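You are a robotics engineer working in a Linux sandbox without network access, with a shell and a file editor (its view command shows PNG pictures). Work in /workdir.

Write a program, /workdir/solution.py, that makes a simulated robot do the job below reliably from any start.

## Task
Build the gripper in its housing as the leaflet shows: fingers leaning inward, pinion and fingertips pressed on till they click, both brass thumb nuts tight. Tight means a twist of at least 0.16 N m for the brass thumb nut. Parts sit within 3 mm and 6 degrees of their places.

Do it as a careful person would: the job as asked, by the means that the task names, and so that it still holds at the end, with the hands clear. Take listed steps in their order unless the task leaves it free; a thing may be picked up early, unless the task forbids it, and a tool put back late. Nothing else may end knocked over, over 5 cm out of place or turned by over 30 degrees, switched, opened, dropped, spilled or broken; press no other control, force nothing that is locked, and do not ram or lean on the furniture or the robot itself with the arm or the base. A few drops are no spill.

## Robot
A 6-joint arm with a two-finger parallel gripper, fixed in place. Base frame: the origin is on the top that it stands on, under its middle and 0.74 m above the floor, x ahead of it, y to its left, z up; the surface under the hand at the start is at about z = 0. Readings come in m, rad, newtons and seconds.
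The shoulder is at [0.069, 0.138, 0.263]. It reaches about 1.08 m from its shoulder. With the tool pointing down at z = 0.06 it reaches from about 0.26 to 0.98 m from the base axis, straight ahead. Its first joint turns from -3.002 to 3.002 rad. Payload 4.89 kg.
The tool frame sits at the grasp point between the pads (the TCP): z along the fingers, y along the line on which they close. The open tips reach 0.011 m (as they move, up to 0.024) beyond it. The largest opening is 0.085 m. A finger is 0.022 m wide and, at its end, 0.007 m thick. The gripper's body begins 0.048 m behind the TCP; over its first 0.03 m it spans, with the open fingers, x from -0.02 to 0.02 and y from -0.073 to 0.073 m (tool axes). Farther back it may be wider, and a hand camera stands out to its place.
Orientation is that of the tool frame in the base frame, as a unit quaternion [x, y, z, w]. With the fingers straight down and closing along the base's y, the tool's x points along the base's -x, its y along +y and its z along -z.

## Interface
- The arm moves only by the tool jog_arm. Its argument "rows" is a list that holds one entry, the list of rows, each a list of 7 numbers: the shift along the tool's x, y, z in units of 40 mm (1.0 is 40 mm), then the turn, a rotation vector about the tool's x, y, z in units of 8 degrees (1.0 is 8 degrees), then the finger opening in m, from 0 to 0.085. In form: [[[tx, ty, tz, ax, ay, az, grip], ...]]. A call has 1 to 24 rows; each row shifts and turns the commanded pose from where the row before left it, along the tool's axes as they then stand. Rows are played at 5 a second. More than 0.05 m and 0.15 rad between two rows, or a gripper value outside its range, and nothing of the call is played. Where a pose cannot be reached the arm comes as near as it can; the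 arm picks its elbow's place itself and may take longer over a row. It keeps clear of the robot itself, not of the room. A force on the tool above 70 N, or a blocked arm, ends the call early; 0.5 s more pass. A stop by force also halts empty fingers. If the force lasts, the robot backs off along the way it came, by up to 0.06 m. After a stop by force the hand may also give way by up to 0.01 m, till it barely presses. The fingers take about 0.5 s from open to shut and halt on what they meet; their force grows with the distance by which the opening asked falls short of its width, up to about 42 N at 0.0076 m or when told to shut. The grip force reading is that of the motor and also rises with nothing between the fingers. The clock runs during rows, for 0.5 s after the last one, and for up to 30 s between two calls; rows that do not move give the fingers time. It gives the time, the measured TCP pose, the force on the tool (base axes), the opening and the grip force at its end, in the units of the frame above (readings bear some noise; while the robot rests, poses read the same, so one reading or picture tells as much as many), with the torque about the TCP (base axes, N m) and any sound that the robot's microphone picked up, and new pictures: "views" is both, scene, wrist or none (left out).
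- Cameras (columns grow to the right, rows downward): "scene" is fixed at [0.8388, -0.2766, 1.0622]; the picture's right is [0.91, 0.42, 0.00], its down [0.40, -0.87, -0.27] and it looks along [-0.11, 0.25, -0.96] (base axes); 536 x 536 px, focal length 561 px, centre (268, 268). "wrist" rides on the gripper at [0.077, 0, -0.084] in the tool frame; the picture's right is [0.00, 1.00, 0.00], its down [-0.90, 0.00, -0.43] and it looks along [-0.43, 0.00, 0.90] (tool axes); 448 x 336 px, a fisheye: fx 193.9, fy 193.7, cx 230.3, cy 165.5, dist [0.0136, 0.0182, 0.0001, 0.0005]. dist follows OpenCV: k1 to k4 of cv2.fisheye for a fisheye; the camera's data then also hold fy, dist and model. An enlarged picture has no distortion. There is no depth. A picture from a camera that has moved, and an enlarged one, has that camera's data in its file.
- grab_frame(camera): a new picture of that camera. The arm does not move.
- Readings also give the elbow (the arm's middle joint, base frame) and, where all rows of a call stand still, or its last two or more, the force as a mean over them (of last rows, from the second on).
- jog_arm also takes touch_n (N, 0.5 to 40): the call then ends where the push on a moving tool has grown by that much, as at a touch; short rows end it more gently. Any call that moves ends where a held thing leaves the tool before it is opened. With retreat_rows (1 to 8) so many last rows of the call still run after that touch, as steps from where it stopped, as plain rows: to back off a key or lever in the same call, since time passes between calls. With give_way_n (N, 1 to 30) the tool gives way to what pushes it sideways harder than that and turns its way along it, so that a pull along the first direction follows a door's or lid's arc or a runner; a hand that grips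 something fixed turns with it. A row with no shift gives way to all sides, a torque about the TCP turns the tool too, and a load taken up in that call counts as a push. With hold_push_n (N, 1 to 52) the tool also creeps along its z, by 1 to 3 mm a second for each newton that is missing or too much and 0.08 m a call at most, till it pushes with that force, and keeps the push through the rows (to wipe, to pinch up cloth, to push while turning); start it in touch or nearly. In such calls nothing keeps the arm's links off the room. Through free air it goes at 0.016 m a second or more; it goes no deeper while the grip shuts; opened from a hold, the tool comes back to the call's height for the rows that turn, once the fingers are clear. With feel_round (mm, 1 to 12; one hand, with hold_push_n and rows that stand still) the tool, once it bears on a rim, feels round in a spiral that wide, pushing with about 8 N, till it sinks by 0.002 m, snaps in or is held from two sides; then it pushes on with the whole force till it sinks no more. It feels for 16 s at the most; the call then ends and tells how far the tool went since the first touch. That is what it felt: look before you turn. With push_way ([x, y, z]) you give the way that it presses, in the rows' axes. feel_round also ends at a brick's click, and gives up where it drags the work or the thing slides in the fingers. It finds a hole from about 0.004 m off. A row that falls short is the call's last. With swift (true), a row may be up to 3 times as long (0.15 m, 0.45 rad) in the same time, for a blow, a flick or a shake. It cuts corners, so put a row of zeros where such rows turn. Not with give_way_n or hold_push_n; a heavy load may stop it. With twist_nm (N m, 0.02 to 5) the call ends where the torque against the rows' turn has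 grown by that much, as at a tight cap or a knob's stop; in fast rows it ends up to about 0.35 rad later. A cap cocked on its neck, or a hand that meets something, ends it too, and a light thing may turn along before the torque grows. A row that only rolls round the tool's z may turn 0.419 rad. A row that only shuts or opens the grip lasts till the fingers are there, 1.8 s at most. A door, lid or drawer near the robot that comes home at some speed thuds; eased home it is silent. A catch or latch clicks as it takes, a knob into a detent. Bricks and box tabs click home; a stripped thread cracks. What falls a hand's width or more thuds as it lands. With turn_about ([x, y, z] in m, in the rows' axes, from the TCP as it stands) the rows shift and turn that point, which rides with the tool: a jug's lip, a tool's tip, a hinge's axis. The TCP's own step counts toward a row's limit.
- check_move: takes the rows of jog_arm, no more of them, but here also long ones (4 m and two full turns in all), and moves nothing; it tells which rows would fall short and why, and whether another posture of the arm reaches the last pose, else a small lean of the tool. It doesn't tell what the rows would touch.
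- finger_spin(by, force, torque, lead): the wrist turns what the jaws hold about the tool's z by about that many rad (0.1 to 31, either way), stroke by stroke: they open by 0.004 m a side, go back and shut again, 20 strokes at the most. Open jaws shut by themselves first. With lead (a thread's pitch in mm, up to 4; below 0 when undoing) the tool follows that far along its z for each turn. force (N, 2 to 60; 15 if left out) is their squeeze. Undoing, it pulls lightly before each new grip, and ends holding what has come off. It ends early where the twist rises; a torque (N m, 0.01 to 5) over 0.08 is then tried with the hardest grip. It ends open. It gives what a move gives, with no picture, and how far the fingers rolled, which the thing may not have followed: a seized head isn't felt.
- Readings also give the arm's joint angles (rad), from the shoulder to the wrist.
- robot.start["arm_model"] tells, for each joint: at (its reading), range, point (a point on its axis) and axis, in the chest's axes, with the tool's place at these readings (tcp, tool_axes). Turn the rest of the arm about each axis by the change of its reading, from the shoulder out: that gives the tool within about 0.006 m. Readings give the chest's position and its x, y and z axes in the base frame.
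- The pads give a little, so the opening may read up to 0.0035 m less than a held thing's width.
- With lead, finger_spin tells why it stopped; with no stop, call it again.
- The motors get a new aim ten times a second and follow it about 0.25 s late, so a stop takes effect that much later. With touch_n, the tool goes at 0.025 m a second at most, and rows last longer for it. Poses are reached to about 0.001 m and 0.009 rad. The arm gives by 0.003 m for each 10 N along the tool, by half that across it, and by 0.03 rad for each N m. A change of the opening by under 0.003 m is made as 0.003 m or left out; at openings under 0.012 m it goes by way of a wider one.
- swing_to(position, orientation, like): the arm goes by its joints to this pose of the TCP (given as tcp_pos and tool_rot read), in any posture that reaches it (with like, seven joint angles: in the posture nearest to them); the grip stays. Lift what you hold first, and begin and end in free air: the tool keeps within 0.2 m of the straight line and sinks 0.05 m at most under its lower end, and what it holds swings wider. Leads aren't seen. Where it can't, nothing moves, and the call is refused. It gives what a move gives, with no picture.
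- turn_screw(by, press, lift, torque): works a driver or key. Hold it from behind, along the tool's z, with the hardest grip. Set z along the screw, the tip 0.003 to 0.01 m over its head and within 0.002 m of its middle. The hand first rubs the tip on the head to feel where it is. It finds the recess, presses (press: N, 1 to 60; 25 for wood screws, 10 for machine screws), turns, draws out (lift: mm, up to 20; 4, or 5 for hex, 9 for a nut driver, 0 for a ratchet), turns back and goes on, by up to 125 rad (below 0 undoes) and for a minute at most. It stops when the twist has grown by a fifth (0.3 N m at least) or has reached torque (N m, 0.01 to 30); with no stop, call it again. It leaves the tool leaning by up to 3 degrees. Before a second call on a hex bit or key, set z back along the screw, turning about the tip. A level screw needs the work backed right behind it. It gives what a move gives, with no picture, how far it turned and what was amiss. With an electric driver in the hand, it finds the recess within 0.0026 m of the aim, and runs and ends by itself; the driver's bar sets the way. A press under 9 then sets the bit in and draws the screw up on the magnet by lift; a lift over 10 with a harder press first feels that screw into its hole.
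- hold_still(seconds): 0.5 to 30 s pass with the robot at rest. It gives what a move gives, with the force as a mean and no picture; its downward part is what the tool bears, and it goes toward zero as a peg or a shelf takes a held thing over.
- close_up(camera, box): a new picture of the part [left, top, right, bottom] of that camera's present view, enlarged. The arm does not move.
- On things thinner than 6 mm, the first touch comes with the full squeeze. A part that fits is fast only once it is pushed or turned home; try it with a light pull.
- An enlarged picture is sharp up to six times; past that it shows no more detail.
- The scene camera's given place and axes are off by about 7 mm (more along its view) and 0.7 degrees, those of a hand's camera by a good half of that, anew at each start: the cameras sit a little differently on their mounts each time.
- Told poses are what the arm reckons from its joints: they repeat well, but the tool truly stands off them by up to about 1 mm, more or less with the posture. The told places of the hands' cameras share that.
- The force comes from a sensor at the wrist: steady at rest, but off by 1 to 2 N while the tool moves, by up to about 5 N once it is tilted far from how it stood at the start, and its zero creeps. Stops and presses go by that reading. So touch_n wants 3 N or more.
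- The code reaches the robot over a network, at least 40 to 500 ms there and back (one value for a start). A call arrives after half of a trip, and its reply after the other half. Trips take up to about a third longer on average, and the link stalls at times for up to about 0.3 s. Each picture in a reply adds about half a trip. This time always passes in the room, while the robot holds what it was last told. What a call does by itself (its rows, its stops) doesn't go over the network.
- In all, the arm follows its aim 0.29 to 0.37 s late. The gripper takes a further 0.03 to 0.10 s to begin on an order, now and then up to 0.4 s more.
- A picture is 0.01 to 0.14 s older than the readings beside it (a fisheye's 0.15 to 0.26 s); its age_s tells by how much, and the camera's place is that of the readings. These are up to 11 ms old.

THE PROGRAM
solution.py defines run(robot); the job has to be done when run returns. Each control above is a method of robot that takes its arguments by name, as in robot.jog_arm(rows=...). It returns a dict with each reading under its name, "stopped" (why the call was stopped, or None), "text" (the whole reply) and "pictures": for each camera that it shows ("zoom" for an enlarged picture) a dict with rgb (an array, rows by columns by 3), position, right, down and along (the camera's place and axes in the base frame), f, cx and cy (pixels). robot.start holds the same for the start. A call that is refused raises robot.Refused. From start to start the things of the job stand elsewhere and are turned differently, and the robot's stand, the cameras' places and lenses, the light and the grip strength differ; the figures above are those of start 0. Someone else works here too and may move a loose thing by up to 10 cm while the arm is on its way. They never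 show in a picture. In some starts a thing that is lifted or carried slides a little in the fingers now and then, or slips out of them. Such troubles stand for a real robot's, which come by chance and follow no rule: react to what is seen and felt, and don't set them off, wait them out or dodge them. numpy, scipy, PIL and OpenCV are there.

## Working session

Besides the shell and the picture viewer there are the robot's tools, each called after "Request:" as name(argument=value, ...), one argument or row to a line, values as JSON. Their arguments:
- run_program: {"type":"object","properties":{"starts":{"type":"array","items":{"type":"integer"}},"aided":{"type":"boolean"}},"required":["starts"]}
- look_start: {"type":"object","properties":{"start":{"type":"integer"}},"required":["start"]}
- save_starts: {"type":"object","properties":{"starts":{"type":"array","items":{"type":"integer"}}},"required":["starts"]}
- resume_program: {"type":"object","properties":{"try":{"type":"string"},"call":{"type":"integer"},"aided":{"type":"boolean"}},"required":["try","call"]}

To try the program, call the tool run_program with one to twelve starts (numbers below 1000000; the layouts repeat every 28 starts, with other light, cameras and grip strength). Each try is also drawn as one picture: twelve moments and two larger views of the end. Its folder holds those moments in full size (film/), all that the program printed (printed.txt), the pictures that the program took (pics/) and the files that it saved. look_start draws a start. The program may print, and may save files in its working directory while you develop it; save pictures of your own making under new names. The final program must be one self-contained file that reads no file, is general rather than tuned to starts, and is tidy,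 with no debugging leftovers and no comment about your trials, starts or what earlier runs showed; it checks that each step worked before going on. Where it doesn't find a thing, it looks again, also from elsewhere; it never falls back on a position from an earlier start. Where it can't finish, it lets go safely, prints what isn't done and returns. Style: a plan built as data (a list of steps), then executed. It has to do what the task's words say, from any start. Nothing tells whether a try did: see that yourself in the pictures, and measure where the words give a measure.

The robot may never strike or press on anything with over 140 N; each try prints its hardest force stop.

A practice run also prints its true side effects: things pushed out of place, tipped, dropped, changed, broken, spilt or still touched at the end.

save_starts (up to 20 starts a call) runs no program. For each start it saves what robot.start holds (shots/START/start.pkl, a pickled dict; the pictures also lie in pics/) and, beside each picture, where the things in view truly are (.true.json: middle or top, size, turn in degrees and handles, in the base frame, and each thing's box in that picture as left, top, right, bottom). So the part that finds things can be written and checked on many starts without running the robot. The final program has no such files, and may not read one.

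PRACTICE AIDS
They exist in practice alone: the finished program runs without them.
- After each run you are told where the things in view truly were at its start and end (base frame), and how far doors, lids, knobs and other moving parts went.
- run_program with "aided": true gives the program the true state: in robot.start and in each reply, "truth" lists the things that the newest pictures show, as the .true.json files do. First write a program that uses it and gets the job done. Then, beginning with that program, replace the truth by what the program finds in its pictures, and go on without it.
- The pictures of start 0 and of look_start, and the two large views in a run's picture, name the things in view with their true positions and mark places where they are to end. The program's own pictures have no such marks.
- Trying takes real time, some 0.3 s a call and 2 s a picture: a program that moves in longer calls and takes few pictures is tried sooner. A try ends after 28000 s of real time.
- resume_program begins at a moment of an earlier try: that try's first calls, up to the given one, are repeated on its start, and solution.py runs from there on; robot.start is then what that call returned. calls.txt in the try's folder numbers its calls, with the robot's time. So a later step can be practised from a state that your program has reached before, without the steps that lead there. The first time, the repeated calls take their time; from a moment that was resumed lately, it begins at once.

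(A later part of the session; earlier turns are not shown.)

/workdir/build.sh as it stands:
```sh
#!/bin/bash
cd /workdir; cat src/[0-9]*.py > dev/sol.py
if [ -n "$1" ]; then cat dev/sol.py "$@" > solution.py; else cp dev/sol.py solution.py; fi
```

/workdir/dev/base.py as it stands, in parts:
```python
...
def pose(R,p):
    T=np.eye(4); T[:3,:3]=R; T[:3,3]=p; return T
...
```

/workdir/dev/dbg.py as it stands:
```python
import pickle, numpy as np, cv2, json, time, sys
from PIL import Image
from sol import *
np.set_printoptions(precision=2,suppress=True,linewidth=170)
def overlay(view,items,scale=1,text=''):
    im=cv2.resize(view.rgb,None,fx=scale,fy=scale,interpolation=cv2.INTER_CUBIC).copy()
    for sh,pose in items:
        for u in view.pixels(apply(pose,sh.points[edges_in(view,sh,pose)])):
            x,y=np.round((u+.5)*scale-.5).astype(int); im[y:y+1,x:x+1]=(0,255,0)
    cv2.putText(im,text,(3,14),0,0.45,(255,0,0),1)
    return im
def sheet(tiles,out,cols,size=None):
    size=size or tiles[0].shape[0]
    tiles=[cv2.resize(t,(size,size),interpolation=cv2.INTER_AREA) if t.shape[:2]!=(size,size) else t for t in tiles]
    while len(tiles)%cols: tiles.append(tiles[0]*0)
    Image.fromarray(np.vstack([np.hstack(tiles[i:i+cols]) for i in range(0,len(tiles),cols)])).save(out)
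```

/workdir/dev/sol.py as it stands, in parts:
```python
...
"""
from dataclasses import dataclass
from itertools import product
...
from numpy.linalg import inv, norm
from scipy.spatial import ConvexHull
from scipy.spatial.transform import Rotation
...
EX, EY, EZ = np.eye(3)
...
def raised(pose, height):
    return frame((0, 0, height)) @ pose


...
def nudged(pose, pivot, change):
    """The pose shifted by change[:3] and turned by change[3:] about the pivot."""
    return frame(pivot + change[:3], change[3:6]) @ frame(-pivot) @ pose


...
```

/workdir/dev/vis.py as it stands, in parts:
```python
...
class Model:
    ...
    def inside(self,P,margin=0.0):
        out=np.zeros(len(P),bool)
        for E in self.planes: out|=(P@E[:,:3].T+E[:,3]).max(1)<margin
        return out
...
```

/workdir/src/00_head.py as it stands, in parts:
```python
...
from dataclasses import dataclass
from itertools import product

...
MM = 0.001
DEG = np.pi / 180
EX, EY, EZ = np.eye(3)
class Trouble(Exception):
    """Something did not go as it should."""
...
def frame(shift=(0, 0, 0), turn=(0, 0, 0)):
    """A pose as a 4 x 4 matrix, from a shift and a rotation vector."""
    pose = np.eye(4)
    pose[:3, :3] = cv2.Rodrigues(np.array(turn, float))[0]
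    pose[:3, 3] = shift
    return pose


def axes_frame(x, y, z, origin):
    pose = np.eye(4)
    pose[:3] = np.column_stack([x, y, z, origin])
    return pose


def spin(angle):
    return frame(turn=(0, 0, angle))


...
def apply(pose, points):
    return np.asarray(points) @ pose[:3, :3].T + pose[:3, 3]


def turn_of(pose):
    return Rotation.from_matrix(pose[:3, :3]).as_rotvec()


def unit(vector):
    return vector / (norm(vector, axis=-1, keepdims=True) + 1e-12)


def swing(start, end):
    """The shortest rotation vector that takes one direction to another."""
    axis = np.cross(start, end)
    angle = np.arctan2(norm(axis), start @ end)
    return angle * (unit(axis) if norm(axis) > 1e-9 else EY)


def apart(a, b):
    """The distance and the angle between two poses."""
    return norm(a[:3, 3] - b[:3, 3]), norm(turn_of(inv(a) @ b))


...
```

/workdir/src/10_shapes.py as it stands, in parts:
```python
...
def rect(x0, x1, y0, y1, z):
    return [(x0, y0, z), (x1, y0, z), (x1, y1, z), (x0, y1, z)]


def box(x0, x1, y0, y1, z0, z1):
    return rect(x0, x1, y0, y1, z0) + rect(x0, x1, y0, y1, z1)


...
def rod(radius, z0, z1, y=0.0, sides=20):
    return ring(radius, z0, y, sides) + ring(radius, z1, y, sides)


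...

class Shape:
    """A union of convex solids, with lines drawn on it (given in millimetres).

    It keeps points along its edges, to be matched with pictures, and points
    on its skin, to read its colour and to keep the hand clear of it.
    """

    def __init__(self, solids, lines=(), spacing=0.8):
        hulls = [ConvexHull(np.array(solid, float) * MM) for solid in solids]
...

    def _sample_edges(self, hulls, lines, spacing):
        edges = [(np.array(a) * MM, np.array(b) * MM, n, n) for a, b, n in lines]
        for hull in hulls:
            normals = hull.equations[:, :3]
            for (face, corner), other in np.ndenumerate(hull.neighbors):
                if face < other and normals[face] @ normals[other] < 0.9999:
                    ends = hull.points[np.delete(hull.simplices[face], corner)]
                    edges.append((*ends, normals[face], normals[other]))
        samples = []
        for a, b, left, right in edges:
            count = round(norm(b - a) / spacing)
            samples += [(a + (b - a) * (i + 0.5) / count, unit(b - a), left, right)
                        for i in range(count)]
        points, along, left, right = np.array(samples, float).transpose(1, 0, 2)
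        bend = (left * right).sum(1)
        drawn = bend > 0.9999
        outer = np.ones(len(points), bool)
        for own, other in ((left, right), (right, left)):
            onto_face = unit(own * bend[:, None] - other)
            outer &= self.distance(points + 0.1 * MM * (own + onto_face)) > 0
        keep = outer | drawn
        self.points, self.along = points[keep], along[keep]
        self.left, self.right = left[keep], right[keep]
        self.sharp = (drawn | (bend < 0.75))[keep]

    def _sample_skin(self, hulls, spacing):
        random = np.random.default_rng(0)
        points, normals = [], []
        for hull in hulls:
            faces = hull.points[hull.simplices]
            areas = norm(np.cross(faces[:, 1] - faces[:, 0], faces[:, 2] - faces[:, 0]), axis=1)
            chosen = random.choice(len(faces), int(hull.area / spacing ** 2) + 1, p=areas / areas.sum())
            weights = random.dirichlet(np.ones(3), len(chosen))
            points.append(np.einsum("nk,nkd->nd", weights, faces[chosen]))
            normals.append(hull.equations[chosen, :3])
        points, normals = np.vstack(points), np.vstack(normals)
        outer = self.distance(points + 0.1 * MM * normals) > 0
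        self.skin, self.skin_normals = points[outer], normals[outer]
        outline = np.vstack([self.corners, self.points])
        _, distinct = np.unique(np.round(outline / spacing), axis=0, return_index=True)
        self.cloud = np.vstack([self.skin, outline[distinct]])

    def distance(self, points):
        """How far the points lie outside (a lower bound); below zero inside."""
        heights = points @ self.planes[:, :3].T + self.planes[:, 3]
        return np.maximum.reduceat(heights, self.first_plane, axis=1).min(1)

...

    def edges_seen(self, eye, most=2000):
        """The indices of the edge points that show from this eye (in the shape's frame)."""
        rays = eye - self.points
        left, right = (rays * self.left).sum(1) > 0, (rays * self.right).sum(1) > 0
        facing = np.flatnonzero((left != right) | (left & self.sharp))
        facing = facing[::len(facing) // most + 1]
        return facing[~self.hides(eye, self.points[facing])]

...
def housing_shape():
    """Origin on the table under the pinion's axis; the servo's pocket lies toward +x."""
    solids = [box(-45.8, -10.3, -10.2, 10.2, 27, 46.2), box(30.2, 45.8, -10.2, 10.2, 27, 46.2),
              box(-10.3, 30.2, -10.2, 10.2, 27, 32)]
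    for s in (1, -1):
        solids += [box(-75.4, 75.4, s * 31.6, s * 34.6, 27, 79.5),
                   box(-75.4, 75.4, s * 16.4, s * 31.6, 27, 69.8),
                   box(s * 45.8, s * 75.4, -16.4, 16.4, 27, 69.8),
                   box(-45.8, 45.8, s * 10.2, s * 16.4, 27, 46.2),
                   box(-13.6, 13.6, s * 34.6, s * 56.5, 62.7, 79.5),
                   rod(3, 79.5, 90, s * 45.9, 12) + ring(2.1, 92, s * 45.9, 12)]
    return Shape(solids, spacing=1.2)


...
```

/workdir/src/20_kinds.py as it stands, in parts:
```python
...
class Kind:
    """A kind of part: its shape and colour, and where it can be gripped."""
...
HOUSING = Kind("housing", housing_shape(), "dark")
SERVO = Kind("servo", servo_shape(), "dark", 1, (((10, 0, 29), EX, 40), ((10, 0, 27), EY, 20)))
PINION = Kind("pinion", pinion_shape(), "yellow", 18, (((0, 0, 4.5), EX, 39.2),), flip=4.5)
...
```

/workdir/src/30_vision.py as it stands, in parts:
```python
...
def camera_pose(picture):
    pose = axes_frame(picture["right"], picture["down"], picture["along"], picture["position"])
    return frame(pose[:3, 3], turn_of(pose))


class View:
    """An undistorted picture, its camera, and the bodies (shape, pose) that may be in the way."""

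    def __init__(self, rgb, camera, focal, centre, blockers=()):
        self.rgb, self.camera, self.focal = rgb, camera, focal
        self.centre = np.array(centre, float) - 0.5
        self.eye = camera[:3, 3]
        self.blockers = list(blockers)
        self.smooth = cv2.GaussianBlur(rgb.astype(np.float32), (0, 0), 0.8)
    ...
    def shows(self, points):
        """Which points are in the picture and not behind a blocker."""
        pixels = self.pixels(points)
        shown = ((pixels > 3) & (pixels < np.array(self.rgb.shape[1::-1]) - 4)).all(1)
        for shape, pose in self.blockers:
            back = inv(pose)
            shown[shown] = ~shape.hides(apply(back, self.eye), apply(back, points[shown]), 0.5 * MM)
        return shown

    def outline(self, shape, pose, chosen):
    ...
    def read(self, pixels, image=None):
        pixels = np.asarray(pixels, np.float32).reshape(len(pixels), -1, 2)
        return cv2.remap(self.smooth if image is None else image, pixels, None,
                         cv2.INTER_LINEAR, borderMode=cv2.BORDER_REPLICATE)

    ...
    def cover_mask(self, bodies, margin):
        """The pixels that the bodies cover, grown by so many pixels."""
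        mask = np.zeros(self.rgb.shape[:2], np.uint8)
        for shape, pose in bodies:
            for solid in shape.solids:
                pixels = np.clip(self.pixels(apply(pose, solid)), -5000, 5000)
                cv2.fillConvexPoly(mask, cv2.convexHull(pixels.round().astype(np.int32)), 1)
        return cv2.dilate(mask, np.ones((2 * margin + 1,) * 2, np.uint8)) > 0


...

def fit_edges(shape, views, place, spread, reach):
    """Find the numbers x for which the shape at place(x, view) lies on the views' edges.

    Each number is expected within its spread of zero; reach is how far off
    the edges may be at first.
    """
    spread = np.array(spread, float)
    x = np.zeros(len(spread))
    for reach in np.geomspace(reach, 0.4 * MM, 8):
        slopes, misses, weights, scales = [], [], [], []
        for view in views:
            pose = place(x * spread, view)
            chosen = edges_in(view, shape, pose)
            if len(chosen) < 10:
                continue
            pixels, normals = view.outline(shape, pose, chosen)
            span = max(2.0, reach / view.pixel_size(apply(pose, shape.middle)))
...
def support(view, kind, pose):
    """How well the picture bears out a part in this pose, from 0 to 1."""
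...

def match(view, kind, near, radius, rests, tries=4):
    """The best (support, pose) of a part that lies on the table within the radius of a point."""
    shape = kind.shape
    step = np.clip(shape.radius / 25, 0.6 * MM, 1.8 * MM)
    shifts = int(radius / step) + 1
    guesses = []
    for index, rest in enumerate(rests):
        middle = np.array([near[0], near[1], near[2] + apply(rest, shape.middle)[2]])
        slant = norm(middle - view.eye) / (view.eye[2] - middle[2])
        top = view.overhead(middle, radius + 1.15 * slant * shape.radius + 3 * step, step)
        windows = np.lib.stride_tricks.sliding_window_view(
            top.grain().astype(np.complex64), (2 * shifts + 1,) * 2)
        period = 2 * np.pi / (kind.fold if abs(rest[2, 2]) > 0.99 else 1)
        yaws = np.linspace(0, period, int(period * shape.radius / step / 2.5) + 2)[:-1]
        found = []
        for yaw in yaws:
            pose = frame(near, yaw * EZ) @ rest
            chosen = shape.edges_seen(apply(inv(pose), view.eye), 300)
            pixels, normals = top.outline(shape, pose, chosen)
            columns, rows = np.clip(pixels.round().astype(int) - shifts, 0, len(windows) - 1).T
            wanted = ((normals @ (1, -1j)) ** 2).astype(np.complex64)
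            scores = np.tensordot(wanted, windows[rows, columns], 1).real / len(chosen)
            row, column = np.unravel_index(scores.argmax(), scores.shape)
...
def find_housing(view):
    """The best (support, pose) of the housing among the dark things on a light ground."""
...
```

View /tmp/m.png

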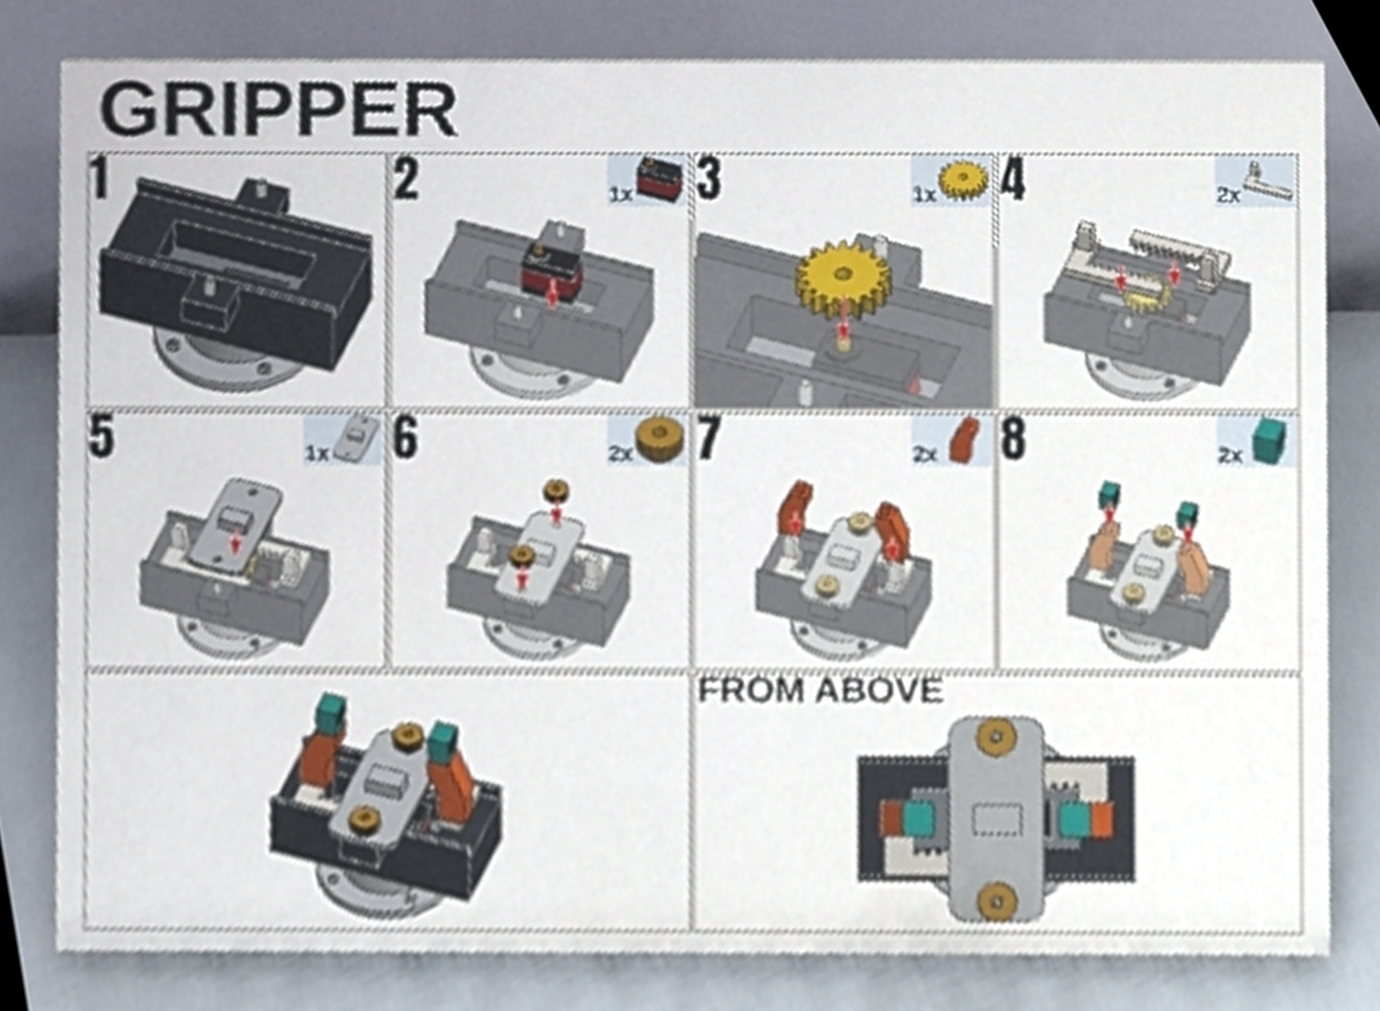

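```bash
cd /workdir && python3 - <<'E'
import re
p='src/10_shapes.py'; s=open(p).read()
a=s.index('class Shape:'); b=s.index('    def _sample_edges')
s=s[:a]+'''class Solid:
    """A union of convex pieces, each given by its corners in millimetres."""

    def __init__(self, pieces):
        self.hulls = [ConvexHull(np.array(piece, float) * MM) for piece in pieces]
        planes = [np.unique(hull.equations.round(7), axis=0) for hull in self.hulls]
        self.planes = np.vstack(planes)
        self.first_plane = np.cumsum([0] + [len(p) for p in planes[:-1]])
        self.pieces = [hull.points[hull.vertices] for hull in self.hulls]
        self.corners = np.vstack(self.pieces)
        self.middle = (self.corners.min(0) + self.corners.max(0)) / 2
        self.radius = norm(self.corners - self.middle, axis=1).max()

    def distance(self, points):
        """How far the points lie outside (a lower bound); below zero inside."""
        heights = self.planes[:, :3] @ points.T + self.planes[:, 3:]
        return np.min([piece.max(0) for piece in np.split(heights, self.first_plane[1:])], axis=0)

    def hides(self, eye, points, margin=-0.15 * MM):
        """Whether the solid, grown by the margin, lies between the eye and each point."""
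        rays = points - eye
        hidden = norm(np.cross(unit(rays), self.middle - eye), axis=1) < self.radius + abs(margin)
        if hidden.any():
            rate = rays[hidden] @ self.planes[:, :3].T
            rate[abs(rate) < 1e-12] = 1e-12
            crossing = (margin - self.planes[:, :3] @ eye - self.planes[:, 3]) / rate
            enter = np.maximum.reduceat(np.where(rate < 0, crossing, 0), self.first_plane, axis=1)
            leave = np.minimum.reduceat(np.where(rate > 0, crossing, 1), self.first_plane, axis=1)
            hidden[hidden] = (np.maximum(enter, 0) < np.minimum(leave, 1)).any(1)
        return hidden


class Shape(Solid):
    """A solid with lines drawn on it.

    It keeps points along its edges, to be matched with pictures, and points
    on its skin, to read its colour and to keep the hand clear of it.
    """

    def __init__(self, pieces, lines=(), spacing=0.8):
        super().__init__(pieces)
        self.mass_centre = np.average([piece.mean(0) for piece in self.pieces], 0,
                                      [hull.volume for hull in self.hulls])
        self._sample_edges(lines, spacing * MM)
        self._sample_skin(4 * spacing * MM)

'''+s[b:]
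a=s.index('    def distance(self, points):',s.index('class Shape')); b=s.index('    def edges_seen')
s=s[:a]+s[b:]
s=s.replace('def _sample_edges(self, hulls, lines, spacing)','def _sample_edges(self, lines, spacing)').replace('def _sample_skin(self, hulls, spacing)','def _sample_skin(self, spacing)').replace('for hull in hulls:','for hull in self.hulls:')
s=s.replace('solids','pieces')
s=s.replace('''              box(-10.3, 30.2, -10.2, 10.2, 27, 32)]''','''              box(-10.3, 30.2, -10.2, 10.2, 27, 32), rod(45, 0, 6, sides=36)]''')
s=s.rstrip('\n')+'''


def leaflet_shape():
    """Origin at the middle of its lower edge; it leans back toward +y, with a ruled frame on its face."""
    up = unit(np.array([0, 134, 265.0]))
    rules = [((-201, v), (201, v)) for v in (7, 93.5, 180, 266)]
    rules += [((u, 7 if u % 201 == 0 else 93.5), (u, 266)) for u in (-201, -100.5, 0, 100.5, 201)]
    lines = [(*(u * EX + v * up for u, v in rule), np.cross(EX, up)) for rule in rules]
    return Shape([rect(-210, 210, 0, 193, 0) + [(-210, 134, 265), (210, 134, 265)]], lines, spacing=3)


'''
open(p,'w').write(s)
p='src/30_vision.py'; s=open(p).read()
s=s.replace('for solid in shape.solids:','for piece in shape.pieces:').replace('apply(pose, solid)','apply(pose, piece)')
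s=s.replace('step = np.clip(shape.radius / 25, 0.6 * MM, 1.8 * MM)','step = (shape.radius + 0.022) / 65')
open(p,'w').write(s)
p='src/20_kinds.py'; s=open(p).read()
s=s.replace('SERVO = Kind','LEAFLET = Kind("leaflet", leaflet_shape(), "grey")\nSERVO = Kind')
open(p,'w').write(s)
E
cat > src/40_body.py <<'E'
# ---------------------------------------------------------------- the robot's body

SHOULDER = np.array([0.06, 0, 0.263])
UPPER_ARM, FOREARM, SIDESTEP, WRIST_LINK, HAND_LENGTH = 0.425, 0.392, 0.134, 0.1, 0.242
LINK_RADIUS = 0.062
ROLL_LIMIT = 2.95
WIDEST = 0.085


def finger_reach(opening):
    """How far beyond the TCP the fingers end; they swing forward as they close."""
    return (np.sqrt(57 ** 2 - (opening / MM / 2 - 6) ** 2) - 32.8) * MM


@lru_cache
def hand_solid(opening_mm):
    """Pads, their backings, knuckles, links, body and camera, in the tool frame."""
    end = finger_reach(opening_mm * MM) / MM
    pieces = [box(-38, 38, -38, 38, -180, -86), box(-20, 20, -38, 38, -86, -50),
              box(38, 99, -15, 15, -125, -86), box(-57, -32, -15, 15, -125, -86)]
    for s in (1, -1):
        face, back, knuckle = (s * (opening_mm / 2 + y) for y in (0, 6.5, 33))
        pieces += [box(-11, 11, face, back, end - 37.5, end - 2.5) + rect(-8.5, 8.5, face, back, end),
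                   box(-7.5, 7.5, back, back + s * 6.5, end - 39, end - 14)
                   + rect(-7.5, 7.5, back, back + s * 4, end - 6),
                   box(-14, 14, face, knuckle, end - 60, end - 38) + rect(-14, 14, s * 20, s * 71, -70),
                   rect(-19.5, 19.5, face, face + s * 13, end - 40) + rect(-19.5, 19.5, 0, s * 25, -60),
                   box(-14, 14, 0, s * 71, -93, -66)]
    return Solid(pieces)


def wrist_axes(position, along):
    """For a TCP and the tool's z: the axes of the elbow and of the middle wrist joint."""
    x, y, _ = position - HAND_LENGTH * along - SHOULDER
    heading = np.arctan2(y, x) - np.arcsin(min(1.0, SIDESTEP / np.hypot(x, y)))
    elbow_axis = np.array([-np.sin(heading), np.cos(heading), 0])
    return elbow_axis, unit(np.cross(along, elbow_axis))


def rolled(position, along, roll):
    """The tool's pose with its last joint at this angle."""
    _, outward = wrist_axes(position, along)
    return axes_frame(-outward, np.cross(outward, along), along, position) @ spin(roll)


def roll_of(tool):
    return turn_of(inv(rolled(tool[:3, 3], tool[:3, 2], 0)) @ tool)[2]


def tilt_of(pose):
    """The angle between a pose's z and the vertical, whichever way it points."""
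    return np.arccos(min(1.0, abs(pose[2, 2])))


def arm_points(tool):
    """Points along the arm's links, or None where it cannot hold the tool so."""
    elbow_axis, outward = wrist_axes(tool[:3, 3], tool[:3, 2])
    wrist = tool[:3, 3] - HAND_LENGTH * tool[:3, 2]
    bend = wrist - WRIST_LINK * outward
    span = bend - SIDESTEP * elbow_axis - SHOULDER
    length = norm(span)
    if not 0.2 < length < UPPER_ARM + FOREARM - 0.005 or abs(roll_of(tool)) > ROLL_LIMIT:
        return None
    ahead = (UPPER_ARM ** 2 - FOREARM ** 2 + length ** 2) / (2 * length)
    elbow = SHOULDER + (ahead * span + np.sqrt(UPPER_ARM ** 2 - ahead ** 2) * np.cross(span, elbow_axis)) / length
    aside = SIDESTEP * elbow_axis
    chain = np.array([SHOULDER + aside, elbow + aside, elbow, SHOULDER + span, bend, wrist,
                      wrist + 0.06 * tool[:3, 2]])
    return np.linspace(chain[:-1], chain[1:], 7).reshape(-1, 3)


def line(start, end, step=0.035, turn=0.13):
    """Poses on the straight way between two, with the last joint kept within its range."""
    rolls, lean = (roll_of(start), roll_of(end)), swing(start[:3, 2], end[:3, 2])
    distance, angle = apart(start, end)
    if abs(rolls[1] - rolls[0]) > 1:
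        angle = max(angle, abs(rolls[1] - rolls[0]))
    for count in range(int(max(distance / step, angle / turn)) + 1, 200, 2):
        poses = [rolled(start[:3, 3] + share * (end - start)[:3, 3],
                        frame(turn=share * lean)[:3, :3] @ start[:3, 2],
                        rolls[0] + share * (rolls[1] - rolls[0]))
                 for share in np.linspace(0, 1, count + 1)]
        if all(apart(a, b)[1] < 0.145 for a, b in zip(poses, poses[1:])):
            break
    return poses[1:]


E
cat > src/50_arm.py <<'E'
# ---------------------------------------------------------------- the arm and its cameras

class Arm:
    """Moves the tool, works the fingers and takes pictures."""

    def __init__(self, robot):
        self.robot = robot
        self.lenses = robot.start["pictures"]
        self.opening = min(WIDEST, robot.start["finger_gap"])
        self.sounds = []
        self.note(robot.start)
        self.told_mount = inv(self.tool) @ camera_pose(self.lenses["wrist"])
        self.mount_error = np.eye(4)

    @property
    def mount(self):
        return self.told_mount @ self.mount_error

    def note(self, reply):
        self.reply = reply
        self.tool = frame(reply["tcp_pos"], Rotation.from_quat(reply["tool_rot"]).as_rotvec())
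        self.gap = reply["finger_gap"]
        self.force = np.array(reply["force"])
        return reply

    def call(self, control, **arguments):
        try:
            return self.note(getattr(self.robot, control)(**arguments))
        except self.robot.Refused as refusal:
            raise Trouble(f"{control} was refused: {refusal}") from None

    def follow(self, poses, rest=0, **guards):
        """Go through the poses and rest there for some rows; tells why it stopped early, if it did."""
        steps = [inv(a) @ b for a, b in zip([self.tool, *poses], poses)] + rest * [np.eye(4)]
        rows = [np.r_[step[:3, 3] / 0.04, turn_of(step) / (8 * DEG), self.opening].tolist() for step in steps]
        for first in range(0, len(rows), 24):
            stopped = self.call("jog_arm", rows=[rows[first:first + 24]], **guards)["stopped"]
            if stopped:
                return stopped
        return None

    def move(self, tool, step=0.035, rest=0, **guards):
        return self.follow(line(self.tool, tool, step), rest, **guards)

    def set_fingers(self, opening):
        self.opening = float(np.clip(opening, 0, WIDEST))
        self.follow([], rest=2)

    def swing_to(self, tool):
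        elbow_axis, _ = wrist_axes(tool[:3, 3], tool[:3, 2])
        like = [np.arctan2(-elbow_axis[0], elbow_axis[1]), 0.2, 0, 1.5, 1.7, np.pi / 2, roll_of(tool)]
        self.call("swing_to", position=tool[:3, 3].tolist(), like=[float(angle) for angle in like],
                  orientation=Rotation.from_matrix(tool[:3, :3]).as_quat().tolist())

    def scene_view(self):
        picture = self.call("grab_frame", camera="scene")["pictures"]["scene"]
        return View(picture["rgb"], camera_pose(picture), picture["f"], (picture["cx"], picture["cy"]))

    def wrist_view(self, point, radius):
        """An enlarged picture of the ball round a point, from where the hand stands."""
        lens = self.lenses["wrist"]
        size = np.array(lens["rgb"].shape[1::-1])
        local = apply(inv(self.tool @ self.mount), point)
        off_axis = np.arctan2(norm(local[:2]), local[2])
        bent = off_axis * np.polyval([*lens["dist"][::-1], 1], off_axis ** 2)
        half = np.clip(lens["f"] * np.arctan(radius / norm(local)), size[0] / 12, size[1] / 2.4)
        centre = np.clip((lens["cx"], lens["cy"]) + lens["f"] * bent * unit(local[:2]), half, size - half)
        window = np.r_[centre - half, centre + half].round().astype(int).tolist()
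        picture = self.call("close_up", camera="wrist", box=window)["pictures"]["zoom"]
        return View(picture["rgb"], self.tool @ self.mount, picture["f"], (picture["cx"], picture["cy"]),
                    [(hand_solid(round(self.gap / MM)), self.tool)])


E
sed -i 's/^from itertools import product/from functools import lru_cache\nfrom itertools import product/' src/00_head.py
./build.sh; cd dev; cat > t2.py <<'E'
from dbg import *
Hs=pickle.load(open('H28.pkl','rb')); tiles=[]; out={}
for i in range(28):
    s=pickle.load(open(f'../shots/{i}/start.pkl','rb')); p=s['pictures']['scene']
    v=View(p['rgb'],camera_pose(p),p['f'],(p['cx'],p['cy']))
    t=time.time(); q,H=find_housing(v); t1=time.time()
    q1,L=match(v,LEAFLET,apply(H,[0,0.26,0]),0.1,LEAFLET.rests[:1])
    q2,L2=match(v,LEAFLET,apply(L,LEAFLET.shape.middle)*(1,1,0),0.02,LEAFLET.rests[:1])
    tr=[x for x in json.load(open(f'../shots/{i}/pics/000_scene.true.json'))['things'] if x['name']=='leaflet']
    print(i,'%.2f %.2f %.2f %.1fs %.1fs'%(q,q1,q2,t1-t,time.time()-t1),np.array(apart(H,Hs[i]))*[1000,57.3],(inv(H)@L2)[:2,3]*1000,round(turn_of(inv(H)@L2)[2]/DEG),np.array(apart(L,L2))*[1000,57.3],[(apply(L2,LEAFLET.shape.middle)-x['centre'])*1000 for x in tr])
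    tiles.append(overlay(v,[(LEAFLET.shape,L2)])); out[i]=(H,L2)
pickle.dump(out,open('HL28.pkl','wb'))
E
python3 t2.py
```

```text
0 0.64 0.37 0.42 3.2s 0.8s [0.03 0.  ] [ -2.27 191.48] 0 [214.28 163.6 ] []
1 0.59 0.44 0.43 3.1s 0.8s [0.01 0.  ] [ 90.64 369.41] 175 [0.1 0. ] []
2 0.66 0.37 0.43 3.8s 0.7s [0.03 0.01] [ 34.56 378.89] -178 [198.82 179.94] [array([436.64, 398.94,  -0.5 ])]
3 0.52 0.33 0.49 3.6s 0.5s [0.46 0.03] [-37.12 390.23] -179 [200.86 180.  ] []
4 0.62 0.32 0.40 3.2s 0.6s [0.01 0.  ] [ 61.41 174.21] 1 [1.66 0.85] []
5 0.61 0.41 0.43 3.7s 0.5s [0.04 0.  ] [ 58.49 144.  ] -17 [5.92 1.24] []
6 0.63 0.39 0.43 3.4s 0.7s [0.05 0.  ] [ 58.36 175.88] -6 [4.79 1.6 ] []
7 0.55 0.61 0.62 2.6s 0.7s [0.05 0.  ] [ 30.61 372.82] 180 [0.87 0.  ] [array([17.05, 24.17, -0.5 ])]
8 0.62 0.47 0.48 4.3s 0.7s [0.02 0.  ] [ -7.9  382.46] 180 [0.02 0.  ] []
9 0.65 0.40 0.41 4.3s 0.6s [0.05 0.01] [ 21.51 367.92] -177 [186.99 179.02] []
10 0.63 0.39 0.38 3.9s 0.7s [0.04 0.  ] [-24.35 180.25] 2 [0.04 0.  ] []
11 0.64 0.47 0.38 2.5s 0.6s [0.06 0.  ] [-20.51 364.09] 166 [26.83 12.81] [array([11.8 ,  1.63, -0.5 ])]
12 0.63 0.27 0.40 3.5s 0.8s [0.02 0.  ] [123.94 176.41] 3 [181.02 178.86] []
13 0.63 0.62 0.61 2.6s 0.7s [0.04 0.  ] [-54.23 354.16] -173 [13.09  0.01] [array([-10.73,  -9.9 ,  -0.5 ])]
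14 0.63 0.21 0.53 2.7s 0.6s [0.01 0.  ] [ 35.83 390.61] 179 [45.46 18.61] []
15 0.61 0.71 0.75 3.3s 0.5s [0.01 0.  ] [-53.28 444.52] 176 [8.77 0.01] []
16 0.63 0.47 0.54 2.9s 0.5s [0.03 0.  ] [ 43.57 459.17] -178 [3.61 1.6 ] [array([81.17, -2.61, -0.5 ])]
17 0.66 0.32 0.53 3.1s 0.7s [0.04 0.01] [ 74.1  361.67] 179 [196.27 178.07] []
18 0.64 0.35 0.70 3.1s 0.5s [0.01 0.  ] [-45.73 456.79] 179 [17.65  4.07] [array([44.39, 54.04, -0.5 ])]
19 0.61 0.42 0.49 3.0s 0.5s [0.03 0.01] [-28.86 377.56] 179 [190.44 177.68] []
20 0.63 0.42 0.39 3.4s 0.5s [0.04 0.01] [-43.12 177.63] -2 [3.96 1.35] [array([15.47,  7.22, -0.5 ])]
21 0.65 0.15 0.48 3.3s 0.6s [0.02 0.  ] [-28.08 462.28] -178 [21.66 10.66] []
22 0.61 0.19 0.23 2.7s 0.6s [0.01 0.  ] [ 81.88 455.76] 154 [112.78  66.08] [array([99.94, 78.86, -0.5 ])]
23 0.63 0.46 0.46 3.1s 0.5s [0.08 0.  ] [-83.27 366.74] 180 [0.25 0.  ] []
24 0.65 0.32 0.37 3.1s 0.5s [0. 0.] [ 27.88 181.93] 2 [11.    1.36] []
25 0.62 0.42 0.44 3.5s 0.6s [0.11 0.  ] [-67.18 375.84] 175 [1.36 0.  ] [array([ 6.3 ,  4.08, -0.5 ])]
26 0.66 0.49 0.49 3.1s 0.6s [0.01 0.  ] [ 11.45 356.25] 173 [0. 0.] [array([-1.51, -0.97, -0.5 ])]
27 0.65 0.37 0.36 3.4s 0.6s [0.01 0.  ] [-50.78 185.55] -1 [0.49 0.11] []
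```

```bash
cd /workdir && python3 - <<'E'
p='src/10_shapes.py'; s=open(p).read()
s=s.replace("Shape([rect(-210, 210, 0, 193, 0) + [(-210, 134, 265), (210, 134, 265)]], lines, spacing=3)","Shape([rect(-210, 210, 0, 1, 0) + rect(-210, 210, 134, 135, 265)], lines, spacing=3)")
open(p,'w').write(s)
p='src/30_vision.py'; s=open(p).read()
s=s.replace('def match(view, kind, near, radius, rests, tries=4):','def match(view, kind, near, radius, rests, sweep=np.pi, tries=4):')
s=s.replace('''        period = 2 * np.pi / (kind.fold if abs(rest[2, 2]) > 0.99 else 1)
        yaws = np.linspace(0, period, int(period * shape.radius / step / 2.5) + 2)[:-1]
''','''        half = min(sweep, np.pi / (kind.fold if abs(rest[2, 2]) > 0.99 else 1))
        yaws = np.linspace(-half, half, int(half * shape.radius / step / 1.25) + 2)[:-1]
''')
s=s.replace('for index, rest in enumerate(rests):','for rest in rests:')
open(p,'w').write(s)
E
./build.sh; cd dev; cat > t2.py <<'E'
from dbg import *
Hs=pickle.load(open('H28.pkl','rb')); tiles=[]; out={}
for i in range(28):
    s=pickle.load(open(f'../shots/{i}/start.pkl','rb')); p=s['pictures']['scene']
    v=View(p['rgb'],camera_pose(p),p['f'],(p['cx'],p['cy']))
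    H=Hs[i]; t1=time.time()
    R=[spin(turn_of(H)[2])@LEAFLET.rests[0]]
    q1,L=match(v,LEAFLET,apply(H,[0,0.24,0]),0.1,R,25*DEG)
    q2,L2=match(v,LEAFLET,apply(L,LEAFLET.shape.middle)*(1,1,0),0.03,R,25*DEG)
    tr=[x for x in json.load(open(f'../shots/{i}/pics/000_scene.true.json'))['things'] if x['name']=='leaflet']
    print(i,'%.2f %.2f %.1fs'%(q1,q2,time.time()-t1),(inv(H)@L2)[:2,3]*1000,round(turn_of(inv(H)@L2)[2]/DEG),np.array(apart(L,L2))*[1000,57.3],[(apply(L2,[0,0.0965,0.133])-x['centre'])*1000 for x in tr])
    tiles.append(overlay(v,[(LEAFLET.shape,L2)],text=str(i))); out[i]=(H,L2)
pickle.dump(out,open('HL28.pkl','wb'))
sheet([tiles[i] for i in (1,7,11,12,14,15,21,22,24)],'/tmp/m.png',3,440)
E
python3 t2.py
```

```text
0 0.42 0.37 0.3s [ -1.28 192.69] 0 [2.89 0.62] []
1 0.35 0.35 0.2s [ 67.55 171.93] -5 [0.05 0.  ] []
2 0.33 0.31 0.2s [ 44.19 197.4 ] 4 [19.08  2.11] [array([444.93, 391.34,   0.  ])]
3 0.35 0.36 0.3s [-36.17 189.35] 1 [0.33 0.03] []
4 0.47 0.47 0.2s [ 62.85 181.2 ] 2 [0.54 0.02] []
5 0.49 0.49 0.2s [ 59.56 146.12] -16 [0.16 0.03] []
6 0.45 0.44 0.3s [ 59.1  177.43] -5 [0.1  0.03] []
7 0.36 0.35 0.2s [ 31.22 177.21] 1 [5.39 3.02] [array([14.16, 23.32,  0.  ])]
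8 0.44 0.44 0.2s [-10.61 200.95] -1 [0.47 0.04] []
9 0.46 0.43 0.2s [ 21.56 183.48] 3 [2.01 1.27] []
10 0.42 0.48 0.2s [-23.21 182.61] 2 [1.94 0.68] []
11 0.36 0.35 0.2s [-48.59 156.2 ] 2 [2.63 0.82] [array([-6.58, -5.  , -0.  ])]
12 0.38 0.34 0.4s [118.6  178.86] 1 [10.78  1.25] []
13 0.43 0.41 0.2s [-27.83 163.02] 7 [4.47 0.69] [array([ -7.7 , -12.17,  -0.  ])]
14 0.45 0.49 0.2s [ 33.29 199.39] 0 [4.92 1.46] []
15 0.39 0.39 0.3s [-67.11 171.93] -3 [1.66 0.54] []
16 0.38 0.44 0.2s [ 52.7 187.7] 3 [4.98 1.18] [array([ 2.51, -4.22, -0.  ])]
17 0.45 0.45 0.3s [ 72.37 175.3 ] -1 [0.01 0.  ] []
18 0.41 0.41 0.2s [-50.35 184.73] 0 [0.06 0.  ] [array([-12.94,  -0.5 ,  -0.  ])]
19 0.50 0.50 0.2s [-35.07 187.84] -3 [0.02 0.01] []
20 0.42 0.43 0.2s [-44.87 180.19] -1 [0.76 0.05] [array([14.67, 11.67, -0.  ])]
21 0.39 0.38 0.4s [  5.34 192.9 ] 3 [5.06 0.79] []
22 0.53 0.48 0.2s [ 15.6  153.44] -1 [1.34 0.5 ] [array([0.51, 9.94, 0.  ])]
23 0.39 0.40 0.2s [-85.43 168.04] 0 [0.13 0.07] []
24 0.43 0.44 0.2s [ 25.94 186.38] 1 [0.01 0.  ] []
25 0.26 0.28 0.3s [-73.39 195.94] -3 [3.51 0.09] [array([20.51,  7.53, -0.  ])]
26 0.43 0.43 0.2s [ -8.1  175.35] -7 [0.16 0.04] [array([ 9.27, -3.84,  0.  ])]
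27 0.32 0.44 0.2s [-50.13 199.99] 0 [12.08  1.23] []
```

```bash
cd /workdir
cat > src/60_room.py <<'E'
# ---------------------------------------------------------------- keeping clear

@dataclass(eq=False)
class Thing:
    kind: Kind
    pose: np.ndarray
    support: float = 1.0

    @property
    def body(self):
        return self.kind.shape, self.pose

    @property
    def middle(self):
        return apply(self.pose, self.kind.shape.middle)


class Room:
    """The table and the bodies (shape, pose) on it, for telling where the arm may go."""

    def __init__(self, table, bodies):
        self.table = table
        self.points = np.vstack([apply(pose, shape.cloud) for shape, pose in bodies])
        self.tree = KDTree(self.points)

    def gap_to(self, solid, pose, doubt=0.0):
        """The free space round a solid, up to 3 cm, less the doubt for each metre behind its origin."""
        near = self.tree.query_ball_point(apply(pose, solid.middle), solid.radius + 0.03)
        local = apply(inv(pose), self.points[near])
        local = local[((local > solid.corners.min(0) - 0.04) & (local < solid.corners.max(0) + 0.04)).all(1)]
        return np.min(solid.distance(local) - doubt * np.maximum(-local[:, 2], 0), initial=0.03)

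    def height_of(self, solid, pose, doubt=0.0):
        heights = apply(pose, solid.corners)[:, 2] - doubt * np.maximum(-solid.corners[:, 2], 0)
        return heights.min() - self.table

    def clearance(self, tool, opening, load=None):
        """The least free space round the arm, the hand and its load; below zero where it cannot go."""
        links = arm_points(tool)
        if links is None:
            return -1.0
        hand = hand_solid(round(opening / MM))
        gaps = [self.tree.query(links, distance_upper_bound=0.1)[0].min() - LINK_RADIUS,
                links[:, 2].min() - self.table - LINK_RADIUS,
                self.gap_to(hand, tool, 0.06), self.height_of(hand, tool, 0.06)]
        if load:
            gaps += [gap(load.kind.shape, tool @ load.pose) for gap in (self.gap_to, self.height_of)]
        return min(gaps)

    def route(self, start, goal, opening, load=None):
        """The lowest clear way up, across and down, as poses; None where there is none."""
        needed = min(15 * MM, *(0.8 * self.clearance(end, opening, load) for end in (start, goal)))
        lowest = max(start[2, 3], goal[2, 3])
        for height in np.arange(lowest, max(lowest, 0.4) + 0.01, 0.025):
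            corners = [start, *(within_reach(raised(end, height - end[2, 3])) for end in (start, goal)), goal]
            legs = [line(a, b) for a, b in zip(corners, corners[1:]) if max(apart(a, b)) > 1e-4]
            if all(self.clearance(pose, opening, load) >= min(needed, 1.25 * needed) for leg in legs for pose in leg):
                return [pose for leg in legs for pose in leg + leg[-1:]]
        return None


def within_reach(tool):
    """The pose, drawn in toward the shoulder as far as the arm needs."""
    inward = unit((SHOULDER - tool[:3, 3]) * (1, 1, 0))
    nearer = (frame(shift * inward) @ tool for shift in np.arange(0, 0.2, 0.01))
    return next((pose for pose in nearer if arm_points(pose) is not None), tool)


E
cat > src/70_bench.py <<'E'
# ---------------------------------------------------------------- the bench

SIGHT = unit(np.array([-0.2, 0, 1]))    # a line of sight past the fingers, in the tool frame
SURVEY = [(x, y, 0) for y, row in ((-0.19, (-0.27, 0, 0.27)), (0.08, (0.27, 0, -0.27))) for x in row]


class Bench:
    """What is known of the things on the bench, and the ways to look at them."""

    def __init__(self, arm):
        self.arm = arm
        self.housing = self.leaflet = self.held = None
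        self.loose, self.fitted = [], {}

    @property
    def table(self):
        return self.housing.pose[2, 3]

    def bodies(self, but=None):
        things = [self.housing, self.leaflet, *self.fitted.values(), *self.loose]
        return [thing.body for thing in things if thing is not but]

    def room(self, but=None):
        return Room(self.table, self.bodies(but) + [(BACKDROP, self.housing.pose)])

    def travel(self, goal, rest=0):
        arm = self.arm
        poses = self.room().route(arm.tool, goal, arm.gap, self.held)
        if poses is None:
            raise Trouble("there is no clear way for the arm")
        stopped = arm.follow(poses, rest)
        if stopped:
            raise Trouble(f"the arm stopped on its way: {stopped}")

    def sighting(self, point, distance, lean, roll):
        """The tool's pose that has the camera at this distance from the point, leaning outward."""
        outward = unit((point - SHOULDER) * (1, 1, 0))
        along = np.sin(lean) * outward - np.cos(lean) * EZ
        tool = frame(point)
        for _ in range(3):
            tool = rolled(tool[:3, 3], along, roll)
            tool[:3, 3] = point - tool[:3, :3] @ (distance * SIGHT + self.arm.mount[:3, 3])
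        return tool

    def look(self, points, distance, radius, but=None, avoid=None):
        """Take the camera to where it sees these points best, and take a picture."""
        arm, room, middle = self.arm, self.room(), points.mean(0)
        options = []
        for lean, roll in product(np.arange(0, 50, 12) * DEG, np.linspace(-2.8, 2.8, 9)):
            tool = self.sighting(middle, distance, lean, roll)
            if room.clearance(tool, arm.gap, self.held) > 0.015:
                eye = apply(tool, arm.mount[:3, 3])
                cost = (np.arccos(unit(eye - middle)[2]) + 0.3 * lean + 0.06 * abs(roll - roll_of(arm.tool))
                        + 2 * hidden(eye, points, self.bodies(but)).mean())
                if avoid is not None:
                    cost -= 0.3 * min(2.0, apart(tool, avoid)[1])
                options.append((cost, tool))
        if not options:
            raise Trouble("the camera cannot get to look there")
        self.travel(min(options, key=lambda option: option[0])[1], rest=2)
        return arm.wrist_view(middle, radius)

    def find_fixtures(self):
        """Find the housing and the leaflet behind it in the scene picture."""
        view = self.arm.scene_view()
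        quality, pose = find_housing(view)
        if quality < 0.4:
            raise Trouble("the housing is not to be seen")
        self.housing = Thing(HOUSING, pose)
        facing = [spin(turn_of(pose)[2]) @ LEAFLET.rests[0]]
        self.leaflet = Thing(LEAFLET, match(view, LEAFLET, apply(pose, (0, 0.24, 0)), 0.1, facing, 25 * DEG)[1])

    def calibrate(self):
        """Look at the housing from all round, to learn its true pose and that of the hand's camera."""
        arm, housing, room = self.arm, self.housing, self.room()
        leaflet = inv(housing.pose) @ self.leaflet.pose
        views = []
        for lean, roll in ((0, -2.4), (0.4, -1.6), (0, -0.8), (-0.3, 0), (0, 0.8), (0.4, 1.6), (0, 2.4)):
            middle = apply(housing.pose, (0, 0, 0.07))
            tool = self.sighting(middle, 0.24, lean, roll)
            if room.clearance(tool, arm.gap) < 0.015:
                continue
            self.travel(tool, rest=3)
            views.append(arm.wrist_view(middle, 0.09))
            if len(views) == 1:
                housing.pose = match(views[0], HOUSING, middle * (1, 1, 0), 0.03, HOUSING.rests[:1])[1]
        housing.pose, arm.mount_error = fit_housing_and_mount(views, housing.pose)
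        self.leaflet.pose = housing.pose @ leaflet


E
python3 - <<'E'
p='/workdir/src/30_vision.py'; s=open(p).read()
s=s.replace('''        for shape, pose in self.blockers:
            back = inv(pose)
            shown[shown] = ~shape.hides(apply(back, self.eye), apply(back, points[shown]), 0.5 * MM)
        return shown
''','''        return shown & ~hidden(self.eye, points, self.blockers)

    def among(self, bodies):
        """The same picture, with more bodies that may be in the way."""
        view = copy(self)
        view.blockers = self.blockers + bodies
        return view
''')
s=s.replace('''class View:''','''def hidden(eye, points, bodies):
    """Which points lie behind one of the bodies (shape, pose)."""
    behind = np.zeros(len(points), bool)
    for shape, pose in bodies:
        back = inv(pose)
        behind |= shape.hides(apply(back, eye), apply(back, points), 0.5 * MM)
    return behind


class View:''')
s=s.rstrip('\n')+'''


def fit_housing_and_mount(views, housing):
    """The housing's pose and the error of the camera's mount, from pictures taken all round it."""
    pivot = apply(housing, HOUSING.shape.middle)

    def place(x, view):
        return view.camera @ inv(frame(x[6:9], x[9:])) @ inv(view.camera) @ nudged(housing, pivot, x[:6])

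    spread = (5 * MM, 5 * MM, 3 * MM, 0.3 * DEG, 0.3 * DEG, 2 * DEG, *[4 * MM] * 3, *[0.5 * DEG] * 3)
    x = fit_edges(HOUSING.shape, views, place, spread, 8 * MM, 14)
    if np.median([support(view, HOUSING, place(x, view)) for view in views]) < 0.4:
        raise Trouble("the pictures of the housing do not agree")
    return nudged(housing, pivot, x[:6]), frame(x[6:9], x[9:])


'''
s=s.replace('def fit_edges(shape, views, place, spread, reach):','def fit_edges(shape, views, place, spread, reach, rounds=8):').replace('0.4 * MM, 8):','0.4 * MM, rounds):')
open(p,'w').write(s)
p='/workdir/src/00_head.py'; s=open(p).read()
s=s.replace('from dataclasses','from copy import copy\nfrom dataclasses').replace('import ConvexHull','import ConvexHull, KDTree')
open(p,'w').write(s)
p='/workdir/src/20_kinds.py'; s=open(p).read()
s=s.rstrip('\n')+'''
# The wall behind the bench and the room for the next kit's leaflet, in the housing's frame.
BACKDROP = Shape([box(-600, 900, 440, 441, 0, 700), rect(390, 850, 150, 151, 0) + rect(390, 850, 284, 285, 265)],
                 spacing=5)


'''
open(p,'w').write(s)
E
cat > dev/log.py <<'E'


# ---- dev logging
import pickle, time
np.set_printoptions(precision=2, suppress=True, linewidth=170)
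LOG = []
_wv = Arm.wrist_view
def _logged(self, point, radius):
    v = _wv(self, point, radius)
    LOG.append(dict(rgb=v.rgb, camera=v.camera, focal=v.focal, centre=v.centre + 0.5, tool=self.tool, gap=self.gap, t=self.reply['time_s']))
    return v
Arm.wrist_view = _logged
def dump(**k):
    pickle.dump(dict(views=LOG, **k), open('log.pkl', 'wb'))
E
cat > dev/e5.py <<'E'
def run(robot):
    arm = Arm(robot); b = Bench(arm)
    try:
        b.find_fixtures()
        arm.set_fingers(WIDEST)
        arm.move(raised(arm.tool, 0.38 - arm.tool[2, 3]))
        arm.swing_to(raised(b.sighting(b.housing.middle, 0.24, 0, -2.4), 0.18))
        H0 = b.housing.pose
        t = time.process_time(); b.calibrate()
        print('cal', len(LOG), time.process_time() - t, (inv(H0) @ b.housing.pose)[:3, 3] / MM, b.housing.pose[:3, 3] / MM, turn_of(b.housing.pose) / DEG, arm.mount_error[:3, 3] / MM, turn_of(arm.mount_error) / DEG)
        ncal = len(LOG)
        for spot in SURVEY:
            b.look(apply(b.housing.pose, [spot]), 0.36, 0.19)
        print(arm.reply['time_s'])
    finally:
        dump(H=b.housing.pose, L=b.leaflet.pose, E=arm.mount_error)
E
./build.sh dev/log.py dev/e5.py; cd dev; python3 -c "
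import time; t=time.time()
from sol import *
print(time.time()-t, len(BACKDROP.cloud), len(HOUSING.shape.cloud), len(LEAFLET.shape.cloud))
import pickle
s=pickle.load(open('../shots/23/start.pkl','rb'))
T=frame(s['tcp_pos'],Rotation.from_quat(s['tool_rot']).as_rotvec()); print(roll_of(T), s['joint angles'], s['elbow'], arm_points(T).reshape(7,6,3)[0])
s=pickle.load(open('../shots/4/start.pkl','rb'))
T=frame(s['tcp_pos'],Rotation.from_quat(s['tool_rot']).as_rotvec()); print(roll_of(T), s['joint angles'], s['elbow'], arm_points(T).reshape(7,6,3)[0])
"
```

```text
1.03212571144104 6251 3736 2132
-0.01637124304412961 [0.23, -0.719, 0.0, 2.26, 0.981, 1.972, -0.016] [-0.2139, -0.0568, 0.5829] [[ 0.02983296  0.13056014  0.263     ]
 [-0.24315967  0.06748284  0.5825642 ]
 [-0.21299263 -0.06307729  0.5825642 ]
 [ 0.16875655  0.02512914  0.59486014]
 [ 0.13858951  0.15568927  0.59486014]
 [ 0.22115305  0.17476629  0.54176279]]
-1.7435954609659985 [-1.745, -0.037, 0.0, 1.934, 1.895, 1.571, -1.744] [0.0701, 0.014, 0.688] [[ 0.19195804 -0.02330398  0.263     ]
 [ 0.19466896 -0.0079535   0.68771404]
 [ 0.06271092  0.01535048  0.68771404]
 [-0.00186701 -0.35031987  0.5621    ]
 [ 0.13009103 -0.37362385  0.5621    ]
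 [ 0.1127     -0.4721      0.5621    ]]
```

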